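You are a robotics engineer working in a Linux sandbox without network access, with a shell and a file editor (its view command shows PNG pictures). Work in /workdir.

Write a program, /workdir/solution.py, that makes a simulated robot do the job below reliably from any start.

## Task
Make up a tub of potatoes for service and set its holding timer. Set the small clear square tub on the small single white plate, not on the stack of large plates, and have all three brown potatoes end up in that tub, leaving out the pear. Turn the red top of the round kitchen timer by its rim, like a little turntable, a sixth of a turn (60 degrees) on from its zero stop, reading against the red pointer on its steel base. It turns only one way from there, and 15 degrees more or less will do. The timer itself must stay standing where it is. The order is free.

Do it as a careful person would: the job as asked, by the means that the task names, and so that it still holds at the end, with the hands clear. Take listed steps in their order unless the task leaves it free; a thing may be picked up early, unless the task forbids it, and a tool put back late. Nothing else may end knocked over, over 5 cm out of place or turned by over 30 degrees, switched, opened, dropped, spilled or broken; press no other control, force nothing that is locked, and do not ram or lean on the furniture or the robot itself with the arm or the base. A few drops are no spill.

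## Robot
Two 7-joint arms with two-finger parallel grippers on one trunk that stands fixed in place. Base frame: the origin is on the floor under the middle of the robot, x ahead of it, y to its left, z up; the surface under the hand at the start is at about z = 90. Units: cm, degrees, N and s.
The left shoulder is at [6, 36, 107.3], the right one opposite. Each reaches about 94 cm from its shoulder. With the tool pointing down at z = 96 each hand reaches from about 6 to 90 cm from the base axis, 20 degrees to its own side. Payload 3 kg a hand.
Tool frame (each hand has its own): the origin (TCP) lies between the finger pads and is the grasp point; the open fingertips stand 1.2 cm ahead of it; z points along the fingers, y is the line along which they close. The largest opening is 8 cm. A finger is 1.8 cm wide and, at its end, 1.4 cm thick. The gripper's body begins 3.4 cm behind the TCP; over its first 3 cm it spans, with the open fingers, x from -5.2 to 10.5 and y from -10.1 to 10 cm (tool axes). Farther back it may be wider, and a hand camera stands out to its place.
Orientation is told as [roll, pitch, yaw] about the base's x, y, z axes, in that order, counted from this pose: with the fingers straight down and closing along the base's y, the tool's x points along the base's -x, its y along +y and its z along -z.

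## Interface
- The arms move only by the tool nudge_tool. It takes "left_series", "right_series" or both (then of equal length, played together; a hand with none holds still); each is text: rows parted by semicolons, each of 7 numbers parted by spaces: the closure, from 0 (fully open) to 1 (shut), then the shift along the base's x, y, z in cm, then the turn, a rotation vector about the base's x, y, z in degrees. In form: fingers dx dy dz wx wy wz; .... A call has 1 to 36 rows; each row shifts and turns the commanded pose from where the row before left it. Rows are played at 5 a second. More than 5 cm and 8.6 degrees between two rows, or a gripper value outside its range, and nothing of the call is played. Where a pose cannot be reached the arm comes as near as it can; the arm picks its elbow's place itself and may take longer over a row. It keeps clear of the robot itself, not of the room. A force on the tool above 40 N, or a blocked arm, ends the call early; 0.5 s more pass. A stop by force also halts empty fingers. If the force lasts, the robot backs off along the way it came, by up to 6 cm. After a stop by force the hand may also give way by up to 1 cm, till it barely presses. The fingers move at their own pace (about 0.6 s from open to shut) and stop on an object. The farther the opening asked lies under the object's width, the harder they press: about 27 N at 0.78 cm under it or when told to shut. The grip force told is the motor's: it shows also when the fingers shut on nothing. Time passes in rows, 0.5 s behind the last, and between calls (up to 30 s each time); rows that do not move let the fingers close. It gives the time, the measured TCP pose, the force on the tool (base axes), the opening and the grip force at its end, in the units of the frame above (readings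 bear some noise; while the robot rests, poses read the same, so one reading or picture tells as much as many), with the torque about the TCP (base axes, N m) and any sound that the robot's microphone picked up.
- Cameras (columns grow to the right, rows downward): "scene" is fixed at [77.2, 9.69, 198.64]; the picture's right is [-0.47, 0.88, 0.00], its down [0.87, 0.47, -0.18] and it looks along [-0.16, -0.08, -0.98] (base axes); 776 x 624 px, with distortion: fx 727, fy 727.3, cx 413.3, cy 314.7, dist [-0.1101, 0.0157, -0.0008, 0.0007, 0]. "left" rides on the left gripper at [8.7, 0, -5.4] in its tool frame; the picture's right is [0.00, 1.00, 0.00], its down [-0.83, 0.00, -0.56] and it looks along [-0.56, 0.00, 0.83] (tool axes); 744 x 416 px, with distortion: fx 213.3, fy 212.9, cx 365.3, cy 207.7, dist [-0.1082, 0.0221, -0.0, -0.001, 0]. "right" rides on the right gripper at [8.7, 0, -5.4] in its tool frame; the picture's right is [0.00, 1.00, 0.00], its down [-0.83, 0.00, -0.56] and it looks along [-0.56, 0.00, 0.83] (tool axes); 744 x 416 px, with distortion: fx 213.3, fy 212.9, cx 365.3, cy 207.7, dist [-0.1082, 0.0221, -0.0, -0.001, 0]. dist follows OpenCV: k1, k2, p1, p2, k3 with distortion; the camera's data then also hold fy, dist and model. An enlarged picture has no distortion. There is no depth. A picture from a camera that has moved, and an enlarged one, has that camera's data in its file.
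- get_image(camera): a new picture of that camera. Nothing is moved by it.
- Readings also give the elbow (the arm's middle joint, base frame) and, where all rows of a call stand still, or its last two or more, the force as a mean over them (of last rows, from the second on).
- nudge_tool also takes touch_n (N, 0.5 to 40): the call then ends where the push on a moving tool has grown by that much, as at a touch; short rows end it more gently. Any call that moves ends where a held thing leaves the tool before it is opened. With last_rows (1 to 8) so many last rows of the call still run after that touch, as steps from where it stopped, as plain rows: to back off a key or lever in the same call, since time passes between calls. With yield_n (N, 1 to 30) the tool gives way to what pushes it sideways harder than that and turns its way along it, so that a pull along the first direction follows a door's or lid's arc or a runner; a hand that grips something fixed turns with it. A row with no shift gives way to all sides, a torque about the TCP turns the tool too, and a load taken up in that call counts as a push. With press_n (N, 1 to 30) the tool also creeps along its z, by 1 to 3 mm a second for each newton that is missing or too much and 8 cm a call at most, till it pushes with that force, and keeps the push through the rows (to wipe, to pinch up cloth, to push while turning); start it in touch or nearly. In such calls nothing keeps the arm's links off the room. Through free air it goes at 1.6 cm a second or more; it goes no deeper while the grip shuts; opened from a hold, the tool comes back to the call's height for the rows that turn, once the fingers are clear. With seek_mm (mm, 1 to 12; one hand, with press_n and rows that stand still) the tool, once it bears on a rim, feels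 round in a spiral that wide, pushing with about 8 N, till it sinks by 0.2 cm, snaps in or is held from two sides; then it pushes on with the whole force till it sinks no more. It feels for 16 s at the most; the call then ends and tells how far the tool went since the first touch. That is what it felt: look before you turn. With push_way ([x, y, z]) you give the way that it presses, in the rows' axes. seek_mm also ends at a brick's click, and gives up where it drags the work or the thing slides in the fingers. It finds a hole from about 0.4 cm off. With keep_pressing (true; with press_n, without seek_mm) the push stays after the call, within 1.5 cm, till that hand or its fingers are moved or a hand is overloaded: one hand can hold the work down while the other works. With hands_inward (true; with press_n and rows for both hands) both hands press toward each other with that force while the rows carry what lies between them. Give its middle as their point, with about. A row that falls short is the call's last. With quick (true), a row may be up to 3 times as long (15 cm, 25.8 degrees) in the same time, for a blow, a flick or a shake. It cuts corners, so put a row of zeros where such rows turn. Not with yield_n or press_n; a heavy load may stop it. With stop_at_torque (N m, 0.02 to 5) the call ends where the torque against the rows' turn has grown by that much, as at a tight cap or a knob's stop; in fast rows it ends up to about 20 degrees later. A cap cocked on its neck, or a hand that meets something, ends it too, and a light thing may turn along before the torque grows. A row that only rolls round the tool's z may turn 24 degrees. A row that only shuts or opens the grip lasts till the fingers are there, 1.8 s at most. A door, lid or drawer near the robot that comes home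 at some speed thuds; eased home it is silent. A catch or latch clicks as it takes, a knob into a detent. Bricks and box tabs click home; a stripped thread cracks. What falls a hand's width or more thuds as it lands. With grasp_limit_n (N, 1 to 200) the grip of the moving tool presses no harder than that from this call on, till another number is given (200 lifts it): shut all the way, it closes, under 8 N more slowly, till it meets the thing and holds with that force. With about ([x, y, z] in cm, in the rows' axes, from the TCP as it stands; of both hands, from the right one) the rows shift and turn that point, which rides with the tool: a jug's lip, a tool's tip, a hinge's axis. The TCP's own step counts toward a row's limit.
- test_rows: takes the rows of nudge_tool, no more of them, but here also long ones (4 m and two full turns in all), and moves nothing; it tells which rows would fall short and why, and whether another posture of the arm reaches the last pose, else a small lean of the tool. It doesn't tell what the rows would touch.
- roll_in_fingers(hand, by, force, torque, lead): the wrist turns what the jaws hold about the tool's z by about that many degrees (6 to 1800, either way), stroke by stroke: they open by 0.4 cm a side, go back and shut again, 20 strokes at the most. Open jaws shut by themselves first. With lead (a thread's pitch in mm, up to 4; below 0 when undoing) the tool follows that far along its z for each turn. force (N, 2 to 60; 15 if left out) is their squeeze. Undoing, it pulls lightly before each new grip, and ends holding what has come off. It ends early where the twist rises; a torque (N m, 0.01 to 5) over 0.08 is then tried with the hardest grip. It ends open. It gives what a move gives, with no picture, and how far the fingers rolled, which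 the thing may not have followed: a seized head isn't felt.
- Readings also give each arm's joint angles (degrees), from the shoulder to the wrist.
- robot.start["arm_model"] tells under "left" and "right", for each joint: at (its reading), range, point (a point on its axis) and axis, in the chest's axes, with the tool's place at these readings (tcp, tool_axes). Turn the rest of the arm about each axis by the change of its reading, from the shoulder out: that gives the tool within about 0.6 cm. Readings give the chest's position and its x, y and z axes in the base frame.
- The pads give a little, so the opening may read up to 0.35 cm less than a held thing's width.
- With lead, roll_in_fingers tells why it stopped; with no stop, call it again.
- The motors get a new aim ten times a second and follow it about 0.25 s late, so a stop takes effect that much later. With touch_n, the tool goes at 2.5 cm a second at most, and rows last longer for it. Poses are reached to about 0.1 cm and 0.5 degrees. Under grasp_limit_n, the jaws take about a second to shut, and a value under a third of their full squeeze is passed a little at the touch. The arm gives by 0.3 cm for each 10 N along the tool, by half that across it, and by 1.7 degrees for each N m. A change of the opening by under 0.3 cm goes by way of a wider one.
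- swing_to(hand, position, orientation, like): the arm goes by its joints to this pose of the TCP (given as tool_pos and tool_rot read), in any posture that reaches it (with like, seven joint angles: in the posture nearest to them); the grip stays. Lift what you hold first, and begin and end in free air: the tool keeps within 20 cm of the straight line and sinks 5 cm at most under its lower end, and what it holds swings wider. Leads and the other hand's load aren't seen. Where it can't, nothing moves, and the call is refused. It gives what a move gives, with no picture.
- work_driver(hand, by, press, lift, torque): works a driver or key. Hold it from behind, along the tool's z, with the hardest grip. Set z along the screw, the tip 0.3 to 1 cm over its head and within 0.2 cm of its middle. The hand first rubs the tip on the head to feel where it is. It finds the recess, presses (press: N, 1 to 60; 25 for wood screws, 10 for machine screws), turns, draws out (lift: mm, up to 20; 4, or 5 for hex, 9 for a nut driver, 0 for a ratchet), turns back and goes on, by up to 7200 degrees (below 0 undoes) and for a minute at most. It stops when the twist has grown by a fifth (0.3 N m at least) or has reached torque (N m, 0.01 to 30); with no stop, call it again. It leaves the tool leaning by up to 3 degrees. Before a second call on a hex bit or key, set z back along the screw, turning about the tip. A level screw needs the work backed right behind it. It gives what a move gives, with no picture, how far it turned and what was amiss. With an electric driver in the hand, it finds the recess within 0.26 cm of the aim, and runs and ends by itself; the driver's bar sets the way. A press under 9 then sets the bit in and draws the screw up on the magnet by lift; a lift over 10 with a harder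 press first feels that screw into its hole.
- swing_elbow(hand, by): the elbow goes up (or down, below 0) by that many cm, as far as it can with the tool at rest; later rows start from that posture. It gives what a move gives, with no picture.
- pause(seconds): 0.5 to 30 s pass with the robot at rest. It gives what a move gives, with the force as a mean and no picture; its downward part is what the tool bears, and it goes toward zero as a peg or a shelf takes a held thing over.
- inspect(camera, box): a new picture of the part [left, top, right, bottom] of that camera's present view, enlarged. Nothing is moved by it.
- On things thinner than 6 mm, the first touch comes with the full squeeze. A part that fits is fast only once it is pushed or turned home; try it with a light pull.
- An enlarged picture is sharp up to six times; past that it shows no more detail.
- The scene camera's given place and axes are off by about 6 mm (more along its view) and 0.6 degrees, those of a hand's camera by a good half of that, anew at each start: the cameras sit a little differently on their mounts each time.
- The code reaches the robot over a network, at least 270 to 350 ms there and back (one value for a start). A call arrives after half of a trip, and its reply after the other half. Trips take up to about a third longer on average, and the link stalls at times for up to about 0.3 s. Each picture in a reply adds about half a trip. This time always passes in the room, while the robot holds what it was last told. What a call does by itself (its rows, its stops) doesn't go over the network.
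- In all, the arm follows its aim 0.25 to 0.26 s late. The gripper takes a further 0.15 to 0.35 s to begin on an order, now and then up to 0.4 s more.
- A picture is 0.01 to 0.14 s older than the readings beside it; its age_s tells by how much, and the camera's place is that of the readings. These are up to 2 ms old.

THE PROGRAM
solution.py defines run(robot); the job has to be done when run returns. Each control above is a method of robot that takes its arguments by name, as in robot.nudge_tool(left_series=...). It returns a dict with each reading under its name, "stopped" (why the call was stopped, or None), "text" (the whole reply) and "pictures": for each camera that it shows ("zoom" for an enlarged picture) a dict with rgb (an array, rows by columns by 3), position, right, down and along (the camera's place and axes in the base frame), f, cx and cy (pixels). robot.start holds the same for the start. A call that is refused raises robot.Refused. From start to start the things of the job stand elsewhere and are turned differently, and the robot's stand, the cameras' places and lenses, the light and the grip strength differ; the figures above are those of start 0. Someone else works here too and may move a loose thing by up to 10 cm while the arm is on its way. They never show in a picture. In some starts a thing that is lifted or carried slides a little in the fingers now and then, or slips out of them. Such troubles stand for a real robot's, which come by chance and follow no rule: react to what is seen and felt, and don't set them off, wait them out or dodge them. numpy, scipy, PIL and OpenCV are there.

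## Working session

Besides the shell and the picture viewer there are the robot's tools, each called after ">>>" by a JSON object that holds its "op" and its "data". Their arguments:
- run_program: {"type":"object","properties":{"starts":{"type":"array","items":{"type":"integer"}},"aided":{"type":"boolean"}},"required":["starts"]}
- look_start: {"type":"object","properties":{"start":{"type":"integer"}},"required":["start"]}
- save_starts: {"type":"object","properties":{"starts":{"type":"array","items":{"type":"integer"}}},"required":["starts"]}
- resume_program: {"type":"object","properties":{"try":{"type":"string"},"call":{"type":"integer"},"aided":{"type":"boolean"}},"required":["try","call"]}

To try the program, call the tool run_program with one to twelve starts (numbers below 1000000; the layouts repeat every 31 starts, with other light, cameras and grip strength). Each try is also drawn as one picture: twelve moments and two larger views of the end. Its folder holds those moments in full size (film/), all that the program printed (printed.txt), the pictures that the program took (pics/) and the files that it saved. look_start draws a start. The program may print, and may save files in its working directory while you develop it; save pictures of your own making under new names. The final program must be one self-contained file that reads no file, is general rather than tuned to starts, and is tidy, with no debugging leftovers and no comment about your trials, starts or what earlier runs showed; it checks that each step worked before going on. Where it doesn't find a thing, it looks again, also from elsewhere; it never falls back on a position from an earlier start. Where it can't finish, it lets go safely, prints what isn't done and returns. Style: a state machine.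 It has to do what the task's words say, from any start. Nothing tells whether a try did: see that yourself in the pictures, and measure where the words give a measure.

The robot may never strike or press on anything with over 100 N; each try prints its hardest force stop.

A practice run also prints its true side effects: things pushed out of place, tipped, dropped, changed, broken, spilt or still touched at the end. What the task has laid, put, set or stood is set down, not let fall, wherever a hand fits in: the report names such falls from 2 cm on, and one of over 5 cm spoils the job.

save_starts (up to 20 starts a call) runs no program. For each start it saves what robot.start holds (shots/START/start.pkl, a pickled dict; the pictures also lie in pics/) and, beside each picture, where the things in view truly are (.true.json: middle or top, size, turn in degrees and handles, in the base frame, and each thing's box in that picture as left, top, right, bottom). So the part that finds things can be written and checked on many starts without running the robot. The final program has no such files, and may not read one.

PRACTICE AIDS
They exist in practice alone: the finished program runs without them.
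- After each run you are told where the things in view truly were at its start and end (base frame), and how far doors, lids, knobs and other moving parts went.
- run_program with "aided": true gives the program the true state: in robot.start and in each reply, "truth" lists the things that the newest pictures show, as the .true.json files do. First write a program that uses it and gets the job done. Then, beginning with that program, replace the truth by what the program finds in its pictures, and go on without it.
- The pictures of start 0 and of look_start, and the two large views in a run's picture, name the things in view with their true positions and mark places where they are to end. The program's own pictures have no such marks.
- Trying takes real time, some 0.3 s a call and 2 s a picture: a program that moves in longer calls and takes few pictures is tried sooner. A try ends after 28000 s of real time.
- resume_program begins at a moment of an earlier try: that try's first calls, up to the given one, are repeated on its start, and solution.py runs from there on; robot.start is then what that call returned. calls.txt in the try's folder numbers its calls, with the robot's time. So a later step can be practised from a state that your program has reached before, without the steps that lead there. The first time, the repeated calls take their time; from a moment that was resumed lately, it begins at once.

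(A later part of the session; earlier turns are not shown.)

```bash
cd /workdir && ls runs/006_start0 | head -50 && cut -c1-230 runs/006_start0/printed.txt | head -150
```

```text
calls.txt
film
film.png
img003.pkl
img004.pkl
img007.pkl
img013.pkl
img020.pkl
img023.pkl
img024.pkl
img027.pkl
img030.pkl
img041.pkl
img042.pkl
img045.pkl
img050.pkl
img058.pkl
img059.pkl
img062.pkl
img073.pkl
img074.pkl
img077.pkl
img082.pkl
img090.pkl
img091.pkl
img094.pkl
img105.pkl
img106.pkl
img109.pkl
img114.pkl
img122.pkl
img123.pkl
img126.pkl
img127.pkl
img130.pkl
img131.pkl
img134.pkl
img135.pkl
img138.pkl
img139.pkl
img142.pkl
img151.pkl
img152.pkl
img156.pkl
img157.pkl
mount.pkl
pics
printed.txt
solution.py
STATE begin | loaded 0 | 
   cpu 1.3
STATE survey | loaded 0 | 
   [1] t3.0 r [56.92, -19.94, 120.02] [0.0, 0.1, 0.0] F[0.3, 0.3, 0.3] T[-0.02, -0.06, 0.0] w8.0   
   [2] t5.1 l [56.86, 22.0, 120.07] [0.1, 0.0, 0.0] F[-0.4, 0.1, 0.0] T[0.01, -0.01, 0.0] w7.99   
   [3] image right tub[67.3,-3.1,95.0]y-1.0t0 plate[69.0,-26.0,91.0]y180.0t0 potato[71.2,11.8,92.6]y-90.0t0 potato[63.0,25.0,92.6]y180.0t0 potato[75.7,27.7,92.6]y-113.0t0 dial[57.3,12.0,94.8]y0.0t timer[57.3,12.0,91.7]y105.0t0
   [4] image left tub[67.3,-3.1,95.0]y-1.0t0 plate[69.0,-26.0,91.0]y180.0t0 potato[71.2,11.8,92.6]y-90.0t0 potato[63.0,25.0,92.6]y180.0t0 potato[75.7,27.7,92.6]y-113.0t0 dial[57.3,12.0,94.8]y0.0t timer[57.3,12.0,91.7]y105.0t0
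   cpu 3.3
STATE decide | loaded 0 | plate(68.7,-26.1,2,q0.84) tub(67.0,-3.0,0,q0.79) timer(57.1,12.1,118,q0.94) potato(63.0,25.0,172,q0.97) potato(70.9,11.7,86,q0.99) potato(75.3,27.5,66,q0.94) pear(64.6,36.7,-140,q0.70)
   cpu 0.0
STATE grasp_tub | loaded 0 | plate(68.7,-26.1,2,q0.84) tub(67.0,-3.0,0,q0.79) timer(57.1,12.1,118,q0.94) potato(63.0,25.0,172,q0.97) potato(70.9,11.7,86,q0.99) potato(75.3,27.5,66,q0.94) pear(64.6,36.7,-140,q0.70)
   [5] t11.8 l [49.9, 37.96, 122.05] [-0.1, 0.0, -0.1] F[0.0, -0.1, 0.2] T[-0.01, 0.03, -0.01] w7.99   
   [6] t14.2 r [66.96, -6.24, 111.04] [-0.1, 0.0, -0.1] F[-0.1, -0.6, 0.5] T[-0.01, 0.0, 0.0] w8.0   
   [7] image right tub[67.3,-3.1,95.0]y-1.0t0 plate[69.0,-26.0,91.0]y180.0t0 potato[71.2,11.8,92.6]y-90.0t0 potato[63.0,25.0,92.6]y180.0t0 potato[75.7,27.7,92.6]y-113.0t0 dial[57.3,12.0,94.8]y0.0t timer[57.3,12.0,91.7]y105.0t0
   [8] t17.5 r [66.93, -6.22, 111.02] [0.0, 0.0, 0.0] F[1.1, 0.6, 0.1] T[0.0, -0.01, 0.01] w5.51   
   [9] t19.2 r [66.78, -9.43, 102.93] [5.1, 0.3, -2.0] F[-0.6, -0.8, 0.4] T[0.04, -0.04, 0.01] w5.51   
   [10] t22.5 r [66.93, -9.48, 98.1] [5.0, 0.3, -2.0] F[-1.0, 0.5, -1.3] T[-0.02, 0.02, 0.01] w5.51 {'touch_n': 4.0}  
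   [11] t24.4 r [66.92, -9.46, 98.09] [4.8, 0.2, -1.9] F[-0.2, 1.3, 0.1] T[-0.17, -0.04, 0.01] w0.32 {'grasp_limit_n': 200}  
   cpu 1.2
STATE place_tub | loaded 0 | plate(69.0,-26.1,2,q0.98) tub(67.2,-3.0,-2,q0.59) timer(57.1,12.1,118,q0.94) potato(63.0,25.0,172,q0.97) potato(70.9,11.7,86,q0.99) potato(75.3,27.5,66,q0.94) pear(64.6,36.7,-140,q0.70)
   [12] t29.6 r [68.96, -32.52, 101.07] [5.0, 0.0, -0.2] F[0.2, 0.7, -3.6] T[-0.22, 0.03, -0.02] w0.32   
   [13] image right tub[69.3,-26.0,98.1]y0.0t1 plate[69.0,-26.0,91.0]y180.0t0 potato[71.2,11.8,92.6]y-90.0t0 potato[63.0,25.0,92.6]y180.0t0 potato[75.7,27.7,92.6]y-113.0t0 dial[57.3,12.0,94.8]y0.0t timer[57.3,12.0,91.7]y105.0t0
   [14] t32.8 r [68.97, -32.44, 99.26] [5.0, -0.1, -0.1] F[-0.7, 0.9, -1.7] T[-0.14, -0.07, 0.04] w0.32 {'touch_n': 3.0} stopped in row 7 (right hand): the force on the tool changed by as much as was asked; the commanded pose now 
   [15] t34.6 r [68.98, -32.45, 99.27] [5.2, 0.0, 0.0] F[0.1, -0.2, 1.4] T[0.01, -0.03, -0.01] w5.03   
   [16] t36.5 r [68.99, -32.98, 104.25] [5.2, 0.0, 0.0] F[-0.8, -0.1, -1.0] T[0.01, 0.02, 0.03] w5.03   
   [17] t38.0 r [68.91, -32.9, 107.95] [5.2, -0.1, 0.0] F[-0.5, 0.2, -0.4] T[0.01, 0.01, 0.01] w5.03   
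   [18] t39.7 r [68.9, -32.91, 107.91] [5.2, 0.0, 0.0] F[-1.2, 0.0, -1.0] T[-0.01, 0.0, -0.02] w7.99   
   cpu 0.5
STATE check_tub | loaded 0 | plate(69.0,-26.1,2,q0.98) tub(67.2,-3.0,-2,q0.59) timer(57.1,12.1,118,q0.94) potato(63.0,25.0,172,q0.97) potato(70.9,11.7,86,q0.99) potato(75.3,27.5,66,q0.94) pear(64.6,36.7,-140,q0.70)
   [19] t41.4 r [66.93, -26.08, 112.87] [0.0, 0.0, 0.3] F[0.7, -0.1, 0.1] T[-0.05, 0.0, 0.04] w7.99   
   [20] image right tub[69.2,-25.9,96.2]y0.0t1 plate[69.0,-26.1,91.0]y-179.0t0 potato[71.2,11.8,92.6]y-90.0t0 potato[63.0,25.0,92.6]y180.0t0 potato[75.7,27.7,92.6]y-113.0t0 dial[57.3,12.0,94.8]y0.0t timer[57.3,12.0,91.7]y105.0t0
   cpu 0.9
STATE survey | loaded 0 | 
   [21] t44.7 r [57.0, -20.2, 119.83] [0.0, 0.0, 0.3] F[-0.1, -1.2, 0.3] T[0.01, 0.0, -0.01] w7.99   
   [22] t47.0 l [57.12, 22.0, 120.16] [0.1, 0.1, 0.0] F[-0.1, -0.2, 0.5] T[0.03, 0.0, 0.0] w7.99   
   [23] image right tub[69.2,-25.9,96.2]y0.0t1 plate[69.0,-26.1,91.0]y-179.0t0 potato[71.2,11.8,92.6]y-90.0t0 potato[63.0,25.0,92.6]y180.0t0 potato[75.7,27.7,92.6]y-113.0t0 dial[57.3,12.0,94.8]y0.0t timer[57.3,12.0,91.7]y105.0t0
   [24] image left tub[69.2,-25.9,96.2]y0.0t1 plate[69.0,-26.1,91.0]y-179.0t0 potato[71.2,11.8,92.6]y-90.0t0 potato[63.0,25.0,92.6]y180.0t0 potato[75.7,27.7,92.6]y-113.0t0 dial[57.3,12.0,94.8]y0.0t timer[57.3,12.0,91.7]y105.0t0
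   cpu 3.3
STATE decide | loaded 0 | plate(68.8,-26.1,1,q0.82) tub(69.2,-26.1,1,q0.65) timer(57.2,12.1,139,q0.95) potato(63.0,25.0,173,q0.98) potato(70.9,11.8,87,q0.96) potato(75.2,27.5,67,q0.95) pear(64.6,36.7,-141,q0.72)
   cpu 0.0
STATE grasp_potato | loaded 0 | plate(68.8,-26.1,1,q0.82) tub(69.2,-26.1,1,q0.65) timer(57.2,12.1,139,q0.95) potato(63.0,25.0,173,q0.98) potato(70.9,11.8,87,q0.96) potato(75.2,27.5,67,q0.95) pear(64.6,36.7,-141,q0.72)
   [25] t56.6 r [50.17, -38.17, 121.88] [0.1, 0.1, 0.3] F[0.1, 0.4, -0.8] T[0.0, 0.07, 0.01] w7.99   
   [26] t60.8 l [70.77, 11.71, 102.78] [-0.2, 0.1, -92.6] F[-0.1, 0.1, 0.4] T[-0.01, -0.01, 0.01] w7.99   
   [27] image left tub[69.2,-25.9,96.2]y0.0t1 plate[69.0,-26.1,91.0]y-179.0t0 potato[71.2,11.8,92.6]y-90.0t0 potato[63.0,25.0,92.6]y180.0t0 potato[75.7,27.7,92.6]y-113.0t0 dial[57.3,12.0,94.8]y0.0t timer[57.3,12.0,91.7]y105.0t0
   [28] t64.2 l [70.78, 11.68, 106.28] [-0.2, 0.1, -92.6] F[0.1, -0.3, -1.2] T[-0.04, -0.01, 0.02] w7.99   
   [29] t70.9 l [71.37, 12.91, 102.3] [0.0, 9.8, 80.5] F[0.1, -0.2, 0.7] T[0.01, -0.02, 0.01] w7.99   
   [30] image left tub[69.2,-25.9,96.2]y0.0t1 plate[69.0,-26.1,91.0]y-179.0t0 potato[71.2,11.8,92.6]y-90.0t0 potato[63.0,25.0,92.6]y180.0t0 potato[75.7,27.7,92.6]y-113.0t0 dial[57.3,12.0,94.8]y0.0t timer[57.3,12.0,91.7]y105.0t0
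   [31] t74.3 l [71.09, 11.52, 99.07] [-0.2, 0.1, 82.9] F[1.2, 0.3, 1.3] T[0.01, 0.04, 0.01] w7.99   
   [32] t77.8 l [71.09, 11.4, 93.51] [-0.1, 0.1, 82.9] F[0.4, 0.0, -0.6] T[-0.01, -0.02, 0.03] w7.99 {'touch_n': 4.0}  
   [33] t80.2 l [71.1, 11.42, 93.55] [-0.1, -0.1, 83.3] F[-0.7, 0.9, 0.8] T[-0.01, -0.02, 0.01] w6.52 {'grasp_limit_n': 200}  
   cpu 5.7
STATE relay_potato | loaded 0 | plate(68.8,-26.1,1,q0.82) tub(69.2,-26.1,1,q0.65) timer(57.3,12.0,144,q0.93) potato(71.2,11.6,83,q0.97) potato(63.0,25.0,173,q0.98) potato(75.2,27.5,67,q0.95) pear(64.6,36.7,-141,q0.72)
   [34] t86.1 l [67.38, 7.0, 95.42] [-0.1, -0.1, 0.3] F[-0.5, 0.9, -1.2] T[0.04, 0.02, -0.01] w6.52   
   [35] t88.3 l [67.42, 6.91, 93.54] [-0.1, 0.0, -0.2] F[-0.3, -0.2, -2.6] T[-0.01, 0.03, -0.02] w6.52 {'touch_n': 2.5} stopped in row 6 (left hand): the force on the tool changed by as much as was asked; the commanded pose now li
   [36] t89.8 l [67.42, 6.91, 93.56] [-0.1, 0.0, -0.2] F[0.0, 0.2, 0.4] T[-0.02, -0.01, 0.01] w8.0   
   [37] t91.7 l [67.36, 7.02, 99.57] [-0.1, -0.1, -0.2] F[-1.1, 0.1, -0.2] T[-0.03, 0.0, 0.01] w8.0   
   cpu 1.0
STATE survey | loaded 0 | 
   [38] t93.3 l [67.47, 6.96, 107.99] [-0.1, 0.0, -0.2] F[0.2, -0.2, -0.5] T[0.02, -0.03, 0.0] w8.0   
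   [39] t96.0 l [57.05, 21.99, 119.85] [0.1, -0.1, 0.3] F[-0.4, -0.6, -0.1] T[-0.01, 0.0, -0.01] w8.0   
   [40] t98.5 r [57.16, -20.09, 119.99] [0.0, 0.1, 0.3] F[0.4, -0.4, -0.4] T[0.02, 0.0, -0.03] w7.99   
   [41] image right tub[69.2,-25.9,96.2]y0.0t1 plate[69.0,-26.1,91.0]y-179.0t0 potato[67.9,7.0,92.6]y-174.0t0 potato[63.0,25.0,92.6]y180.0t0 potato[75.7,27.7,92.6]y-113.0t0 dial[57.3,12.0,94.8]y0.0t timer[57.3,12.0,91.7]y105.0t0
   [42] image left tub[69.2,-25.9,96.2]y0.0t1 plate[69.0,-26.1,91.0]y-179.0t0 potato[67.9,7.0,92.6]y-174.0t0 potato[63.0,25.0,92.6]y180.0t0 potato[75.7,27.7,92.6]y-113.0t0 dial[57.3,12.0,94.8]y0.0t timer[57.3,12.0,91.7]y105.0t0
   cpu 3.5
STATE decide | loaded 0 | plate(68.8,-26.1,-88,q0.80) tub(69.1,-26.1,1,q0.64) timer(57.1,12.1,117,q0.95) potato(62.9,25.1,171,q0.97) potato(67.5,7.1,-176,q0.95) potato(75.2,27.5,66,q0.95) pear(64.6,36.8,-140,q0.70)
   cpu 0.0
STATE grasp_potato | loaded 0 | plate(68.8,-26.1,-88,q0.80) tub(69.1,-26.1,1,q0.64) timer(57.1,12.1,117,q0.95) potato(62.9,25.1,171,q0.97) potato(67.5,7.1,-176,q0.95) potato(75.2,27.5,66,q0.95) pear(64.6,36.8,-140,q0.70)
   [43] t107.3 l [50.0, 38.05, 121.88] [0.1, -0.1, 0.2] F[-0.5, 0.0, -0.4] T[0.01, -0.02, -0.02] w8.0   
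   [44] t111.2 r [67.67, 7.09, 102.15] [-0.2, -0.1, 3.6] F[-0.2, -0.2, -0.1] T[-0.02, 0.02, 0.01] w7.99   
   [45] image right tub[69.2,-25.9,96.2]y0.0t1 plate[69.0,-26.1,91.0]y-179.0t0 potato[67.9,7.0,92.6]y-174.0t0 potato[63.0,25.0,92.6]y180.0t0 potato[75.7,27.7,92.6]y-113.0t0 dial[57.3,12.0,94.8]y0.0t timer[57.3,12.0,91.7]y105.0t0
   [46] t113.7 r [67.68, 6.87, 98.76] [0.0, 0.0, -2.4] F[0.3, 0.4, 0.6] T[-0.02, -0.06, -0.04] w7.99   
   [47] t117.2 r [67.55, 6.82, 93.24] [0.0, 0.0, -2.4] F[0.6, -0.1, -0.5] T[0.0, 0.02, 0.02] w7.99 {'touch_n': 4.0}  
   [48] t119.4 r [67.55, 6.8, 93.21] [0.0, 0.0, -2.4] F[-0.2, 0.7, 0.5] T[0.01, -0.01, 0.03] w6.56 {'grasp_limit_n': 200}  
   cpu 2.6
STATE load_potato | loaded 0 | plate(68.8,-26.1,-88,q0.80) tub(69.1,-26.1,1,q0.64) timer(57.1,12.1,117,q0.95) potato(67.5,6.9,177,q0.99) potato(62.9,25.1,171,q0.97) potato(75.2,27.5,66,q0.95) pear(64.6,36.8,-140,q0.70)
   [49] t124.6 r [69.2, -26.07, 106.87] [0.3, 0.2, -48.1] F[0.0, 0.2, -1.9] T[0.03, 0.0, -0.06] w6.56   
   [50] image right tub[69.2,-25.9,96.2]y0.0t1 plate[69.0,-26.1,91.0]y-179.0t0 potato[69.5,-26.1,106.3]y140.0t0 potato[63.0,25.0,92.6]y180.0t0 potato[75.7,27.7,92.6]y-113.0t0 dial[57.3,12.0,94.8]y0.0t timer[57.3,12.0,91.7]y105.0t0
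   [51] t127.1 r [69.98, -25.22, 105.39] [0.2, 0.1, -48.1] F[-0.2, -0.3, -2.5] T[0.02, 0.02, 0.03] w6.56   
   [52] t132.2 r [70.78, -24.65, 97.88] [0.2, 0.1, -48.1] F[-0.4, -0.1, -1.0] T[0.04, -0.05, 0.01] w6.56 {'touch_n': 2.5} stopped in row 19 (right hand): the force on the tool changed by as much as was asked; the commanded pose no
   [53] t134.1 r [70.84, -24.7, 97.94] [0.5, 0.1, -48.2] F[-0.1, -0.5, 2.8] T[0.15, -0.19, -0.08] w7.26   
   [54] t136.0 r [70.97, -24.55, 107.94] [0.0, 0.2, -48.1] F[-0.3, 0.6, 0.4] T[-0.05, 0.01, 0.0] w7.26   
   [55] t137.7 r [70.92, -24.57, 107.94] [0.0, 0.2, -48.1] F[0.1, -1.1, 0.1] T[0.04, 0.02, 0.01] w7.98   
   cpu 0.8
STATE survey | loaded 1 | 
   [56] t140.2 r [57.02, -19.99, 119.75] [-0.4, 0.1, 0.1] F[0.0, -0.2, 0.8] T[0.02, 0.0, 0.03] w7.98   
   [57] t142.4 l [56.97, 21.94, 119.9] [0.2, -0.1, 0.3] F[0.0, -0.4, 0.0] T[-0.05, 0.03, 0.0] w8.0   
   [58] image right tub[69.3,-25.6,96.2]y-3.0t2 plate[69.1,-26.0,91.0]y-179.0t0 potato[71.0,-24.6,94.3]y138.0t2 potato[63.0,25.0,92.6]y180.0t0 potato[75.7,27.7,92.6]y-113.0t0 dial[57.3,12.0,94.8]y0.0t timer[57.3,12.0,91.7]y105.0t0
   [59] image left tub[69.3,-25.6,96.2]y-3.0t2 plate[69.1,-26.0,91.0]y-179.0t0 potato[71.0,-24.6,94.3]y138.0t2 potato[63.0,25.0,92.6]y180.0t0 potato[75.7,27.7,92.6]y-113.0t0 dial[57.3,12.0,94.8]y0.0t timer[57.3,12.0,91.7]y105.0t0
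   cpu 3.4
STATE decide | loaded 1 | plate(68.9,-26.1,-89,q0.80) tub(69.2,-25.7,-2,q0.63) timer(57.1,12.1,137,q0.95) potato(63.0,25.1,171,q0.98) potato(75.2,27.5,65,q0.97) pear(64.6,36.7,-140,q0.71)
   cpu 0.0
STATE grasp_potato | loaded 1 | plate(68.9,-26.1,-89,q0.80) tub(69.2,-25.7,-2,q0.63) timer(57.1,12.1,137,q0.95) potato(63.0,25.1,171,q0.98) potato(75.2,27.5,65,q0.97) pear(64.6,36.7,-140,q0.71)
   [60] t151.2 r [49.96, -38.23, 121.92] [-0.2, -0.1, 0.1] F[0.4, -0.4, 0.4] T[0.01, -0.01, 0.0] w7.98   
   [61] t154.8 l [75.24, 27.44, 102.35] [0.0, -0.1, 65.6] F[0.7, 0.0, 0.5] T[0.06, -0.01, 0.04] w8.0   
   [62] image left tub[69.3,-25.6,96.2]y-3.0t2 plate[69.1,-26.0,91.0]y-179.0t0 potato[71.0,-24.6,94.3]y138.0t2 potato[63.0,25.0,92.6]y180.0t0 potato[75.7,27.7,92.6]y-113.0t0 dial[57.3,12.0,94.8]y0.0t timer[57.3,12.0,91.7]y105.0t0
   [63] t158.2 l [75.48, 27.54, 98.82] [0.0, -0.1, 71.5] F[0.0, 0.2, -0.4] T[-0.01, 0.02, 0.01] w8.0   
   [64] t161.7 l [75.5, 27.58, 93.2] [0.0, -0.1, 71.4] F[-0.4, -0.3, -0.5] T[-0.04, 0.04, -0.01] w8.0 {'touch_n': 4.0}  
   [65] t163.8 l [75.5, 27.58, 93.21] [0.0, -0.1, 71.8] F[-0.1, -0.6, -0.4] T[0.04, 0.01, -0.01] w6.28 {'grasp_limit_n': 200}  
   cpu 3.3
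STATE relay_potato | loaded 1 | plate(68.9,-26.1,-89,q0.80) tub(69.2,-25.7,-2,q0.63) timer(57.1,12.1,137,q0.95) potato(75.5,27.6,71,q0.94) potato(62.9,25.1,172,q0.90) pear(64.6,36.7,-140,q0.71)
   [66] t169.3 l [67.5, 7.1, 95.31] [0.3, 0.0, 0.6] F[-0.4, -0.2, -2.5] T[-0.01, 0.0, 0.02] w6.28   
   [67] t171.5 l [67.51, 7.01, 93.21] [0.3, 0.0, 0.1] F[0.1, -0.5, -0.1] T[0.03, -0.04, -0.02] w6.28 {'touch_n': 2.5} stopped in row 6 (left hand): the force on the tool changed by as much as was asked; the commanded pose now lies
   [68] t173.2 l [67.51, 7.02, 93.22] [0.3, 0.0, 0.1] F[0.6, 0.5, 0.9] T[0.01, 0.0, 0.0] w7.97   
   [69] t175.1 l [67.53, 6.87, 99.2] [0.3, 0.0, 0.1] F[0.3, -0.7, 0.9] T[0.01, -0.03, 0.0] w7.97   
   cpu 1.2
STATE survey | loaded 1 | 
   [70] t176.7 l [67.53, 7.14, 108.0] [0.3, 0.0, 0.1] F[0.1, -0.6, 0.5] T[-0.01, 0.03, 0.01] w7.97   
   [71] t179.4 l [57.02, 22.01, 120.0] [-0.2, 0.1, 0.1] F[0.2, -1.0, 0.0] T[0.03, 0.06, 0.05] w7.97   
   [72] t181.9 r [56.94, -20.18, 119.89] [-0.3, 0.0, 0.0] F[0.3, 0.3, -0.1] T[0.02, 0.0, 0.02] w7.98   
   [73] image right tub[69.3,-25.6,96.2]y-3.0t2 plate[69.1,-26.0,91.0]y-179.0t0 potato[71.0,-24.6,94.3]y138.0t2 potato[63.0,25.0,92.6]y180.0t0 potato[67.6,7.0,92.6]y176.0t0 dial[57.3,12.0,94.8]y0.0t timer[57.3,12.0,91.7]y105.0t0
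   [74] image left tub[69.3,-25.6,96.2]y-3.0t2 plate[69.1,-26.0,91.0]y-179.0t0 potato[71.0,-24.6,94.3]y138.0t2 potato[63.0,25.0,92.6]y180.0t0 potato[67.6,7.0,92.6]y176.0t0 dial[57.3,12.0,94.8]y0.0t timer[57.3,12.0,91.7]y105.0t0
   cpu 3.5
STATE decide | loaded 1 | plate(68.9,-26.0,-89,q0.81) tub(69.2,-25.6,-3,q0.64) timer(57.1,12.1,123,q0.95) potato(62.9,25.0,171,q0.96) potato(67.4,7.2,179,q0.96) pear(64.6,36.7,-139,q0.72)
   cpu 0.0
STATE grasp_potato | loaded 1 | plate(68.9,-26.0,-89,q0.81) tub(69.2,-25.6,-3,q0.64) timer(57.1,12.1,123,q0.95) potato(62.9,25.0,171,q0.96) potato(67.4,7.2,179,q0.96) pear(64.6,36.7,-139,q0.72)
   [75] t189.8 l [49.94, 38.04, 121.96] [-0.2, -0.1, 0.0] F[-0.8, -0.6, -0.3] T[0.03, 0.02, 0.05] w7.97   
   [76] t193.7 r [67.27, 7.02, 102.28] [-0.3, -0.1, -0.6] F[-0.3, -0.2, -0.7] T[-0.01, 0.0, 0.0] w7.98   
   [77] image right tub[69.3,-25.6,96.2]y-3.0t2 plate[69.1,-26.0,91.0]y-179.0t0 potato[71.0,-24.6,94.3]y138.0t2 potato[63.0,25.0,92.6]y180.0t0 potato[67.6,7.0,92.6]y176.0t0 dial[57.3,12.0,94.8]y0.0t timer[57.3,12.0,91.7]y105.0t0
   [78] t196.3 r [67.32, 6.93, 98.75] [-0.3, 0.0, 1.5] F[-0.3, -0.2, 0.6] T[0.01, -0.02, -0.03] w7.98   
   [79] t199.8 r [67.39, 6.94, 93.2] [-0.4, 0.0, 1.4] F[0.2, 0.1, -0.1] T[0.01, -0.01, 0.04] w7.98 {'touch_n': 4.0}  
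   [80] t202.2 r [67.39, 6.93, 93.22] [-0.3, -0.1, 1.8] F[-0.4, 0.3, 0.6] T[0.05, 0.01, -0.01] w6.28 {'grasp_limit_n': 200}  
   cpu 1.7
STATE load_potato | loaded 1 | plate(68.9,-26.0,-89,q0.81) tub(69.2,-25.6,-3,q0.64) timer(57.1,12.1,123,q0.95) potato(67.5,7.2,-178,q0.95) potato(62.9,25.0,171,q0.96) pear(64.6,36.7,-139,q0.72)
   [81] t207.5 r [69.15, -25.84, 106.79] [-0.2, -0.1, -48.0] F[-0.4, -0.1, -1.9] T[-0.03, 0.0, 0.03] w6.28   
   [82] image right tub[69.3,-25.6,96.2]y-3.0t2 plate[69.1,-26.0,91.0]y-179.0t0 potato[71.0,-24.6,94.3]y138.0t2 potato[63.0,25.0,92.6]y180.0t0 potato[69.3,-26.0,106.1]y126.0t0 dial[57.3,12.0,94.8]y0.0t timer[57.3,12.0,91.7]y105.0t
   [83] t209.8 r [68.35, -26.53, 105.32] [-0.2, -0.1, -48.5] F[0.0, -0.4, -1.8] T[0.0, -0.02, 0.0] w6.28   
   [84] t214.3 r [67.61, -27.12, 98.49] [-0.3, -0.1, -48.5] F[0.1, 0.2, -0.8] T[0.02, -0.01, -0.01] w6.29 {'touch_n': 2.5} stopped in row 18 (right hand): the force on the tool changed by as much as was asked; the commanded pose n
   [85] t216.2 r [67.61, -27.13, 98.51] [-0.3, -0.1, -48.5] F[0.4, 0.3, -0.1] T[0.0, -0.01, 0.03] w7.01   
   [86] t218.1 r [67.46, -27.33, 108.05] [-0.2, -0.1, -48.5] F[0.4, 0.0, -0.1] T[-0.01, -0.01, 0.03] w7.01   
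   [87] t219.7 r [67.45, -27.32, 108.01] [-0.3, -0.1, -48.5] F[0.3, -0.2, -0.2] T[-0.02, -0.01, 0.0] w7.98   
   cpu 0.8
STATE survey | loaded 2 | 
   [88] t222.2 r [56.99, -19.99, 119.97] [0.2, 0.2, 0.3] F[-0.8, 0.3, -0.4] T[0.02, 0.0, -0.02] w7.98   
   [89] t224.4 l [57.02, 22.02, 119.89] [-0.1, 0.0, 0.1] F[-0.1, 0.4, -0.7] T[0.01, 0.02, 0.01] w7.97   
   [90] image right tub[69.2,-25.7,96.2]y-3.0t1 plate[69.0,-26.0,91.0]y-179.0t0 potato[71.3,-24.1,94.3]y139.0t7 potato[63.0,25.0,92.6]y180.0t0 potato[66.7,-28.2,94.4]y149.0t36 dial[57.3,12.0,94.8]y0.0t timer[57.3,12.0,91.7]y105.0t
   [91] image left tub[69.2,-25.7,96.2]y-3.0t1 plate[69.0,-26.0,91.0]y-179.0t0 potato[71.3,-24.1,94.3]y139.0t7 potato[63.0,25.0,92.6]y180.0t0 potato[66.7,-28.2,94.4]y149.0t36 dial[57.3,12.0,94.8]y0.0t timer[57.3,12.0,91.7]y105.0t0
   cpu 3.4
STATE decide | loaded 2 | plate(68.9,-26.1,89,q0.78) tub(69.1,-25.9,-2,q0.63) timer(57.2,12.1,126,q0.96) potato(63.0,25.0,172,q0.97) pear(64.6,36.8,-139,q0.70)
   cpu 0.0
STATE grasp_potato | loaded 2 | plate(68.9,-26.1,89,q0.78) tub(69.1,-25.9,-2,q0.63) timer(57.2,12.1,126,q0.96) potato(63.0,25.0,172,q0.97) pear(64.6,36.8,-139,q0.70)
   [92] t232.4 r [49.89, -38.18, 122.04] [0.3, 0.2, 0.2] F[0.7, 0.0, 0.1] T[-0.07, -0.02, 0.0] w7.98   
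   [93] t235.3 l [63.66, 23.72, 102.25] [7.8, -0.2, -8.3] F[-0.4, -0.8, -0.1] T[-0.01, 0.04, 0.01] w7.97   
   [94] image left tub[69.2,-25.7,96.2]y-3.0t1 plate[69.0,-26.0,91.0]y-179.0t0 potato[71.3,-24.1,94.3]y139.0t7 potato[63.0,25.0,92.6]y180.0t0 potato[66.7,-28.2,94.4]y149.0t36 dial[57.3,12.0,94.8]y0.0t timer[57.3,12.0,91.7]y105.0t0
   [95] t238.9 l [63.64, 24.15, 98.74] [7.8, -0.2, -8.9] F[-0.2, -0.9, 0.2] T[0.02, -0.01, 0.01] w7.97   
   [96] t242.4 l [63.91, 24.91, 93.37] [7.8, -0.2, -8.9] F[-0.5, 0.4, -0.1] T[-0.03, 0.02, 0.04] w7.97 {'touch_n': 4.0}  
   [97] t244.6 l [63.9, 24.91, 93.36] [7.8, -0.2, -8.9] F[0.3, 0.4, -0.3] T[-0.03, 0.03, 0.02] w6.13 {'grasp_limit_n': 200}  
   cpu 2.7
STATE relay_potato | loaded 2 | plate(68.9,-26.1,89,q0.78) tub(69.1,-25.9,-2,q0.63) timer(57.2,12.1,107,q0.96) potato(62.9,25.0,171,q0.97) pear(64.6,36.8,-139,q0.70)
   [98] t249.8 l [67.56, 5.5, 95.18] [7.9, 0.3, 0.0] F[0.4, 0.7, -2.3] T[0.0, -0.01, 0.02] w6.13   
   [99] t251.9 l [67.52, 5.47, 93.37] [7.9, 0.2, 0.0] F[0.5, -0.5, 0.3] T[-0.04, -0.06, 0.02] w6.13 {'touch_n': 2.5} stopped in row 6 (left hand): the force on the tool changed by as much as was asked; the commanded pose now lies 
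```

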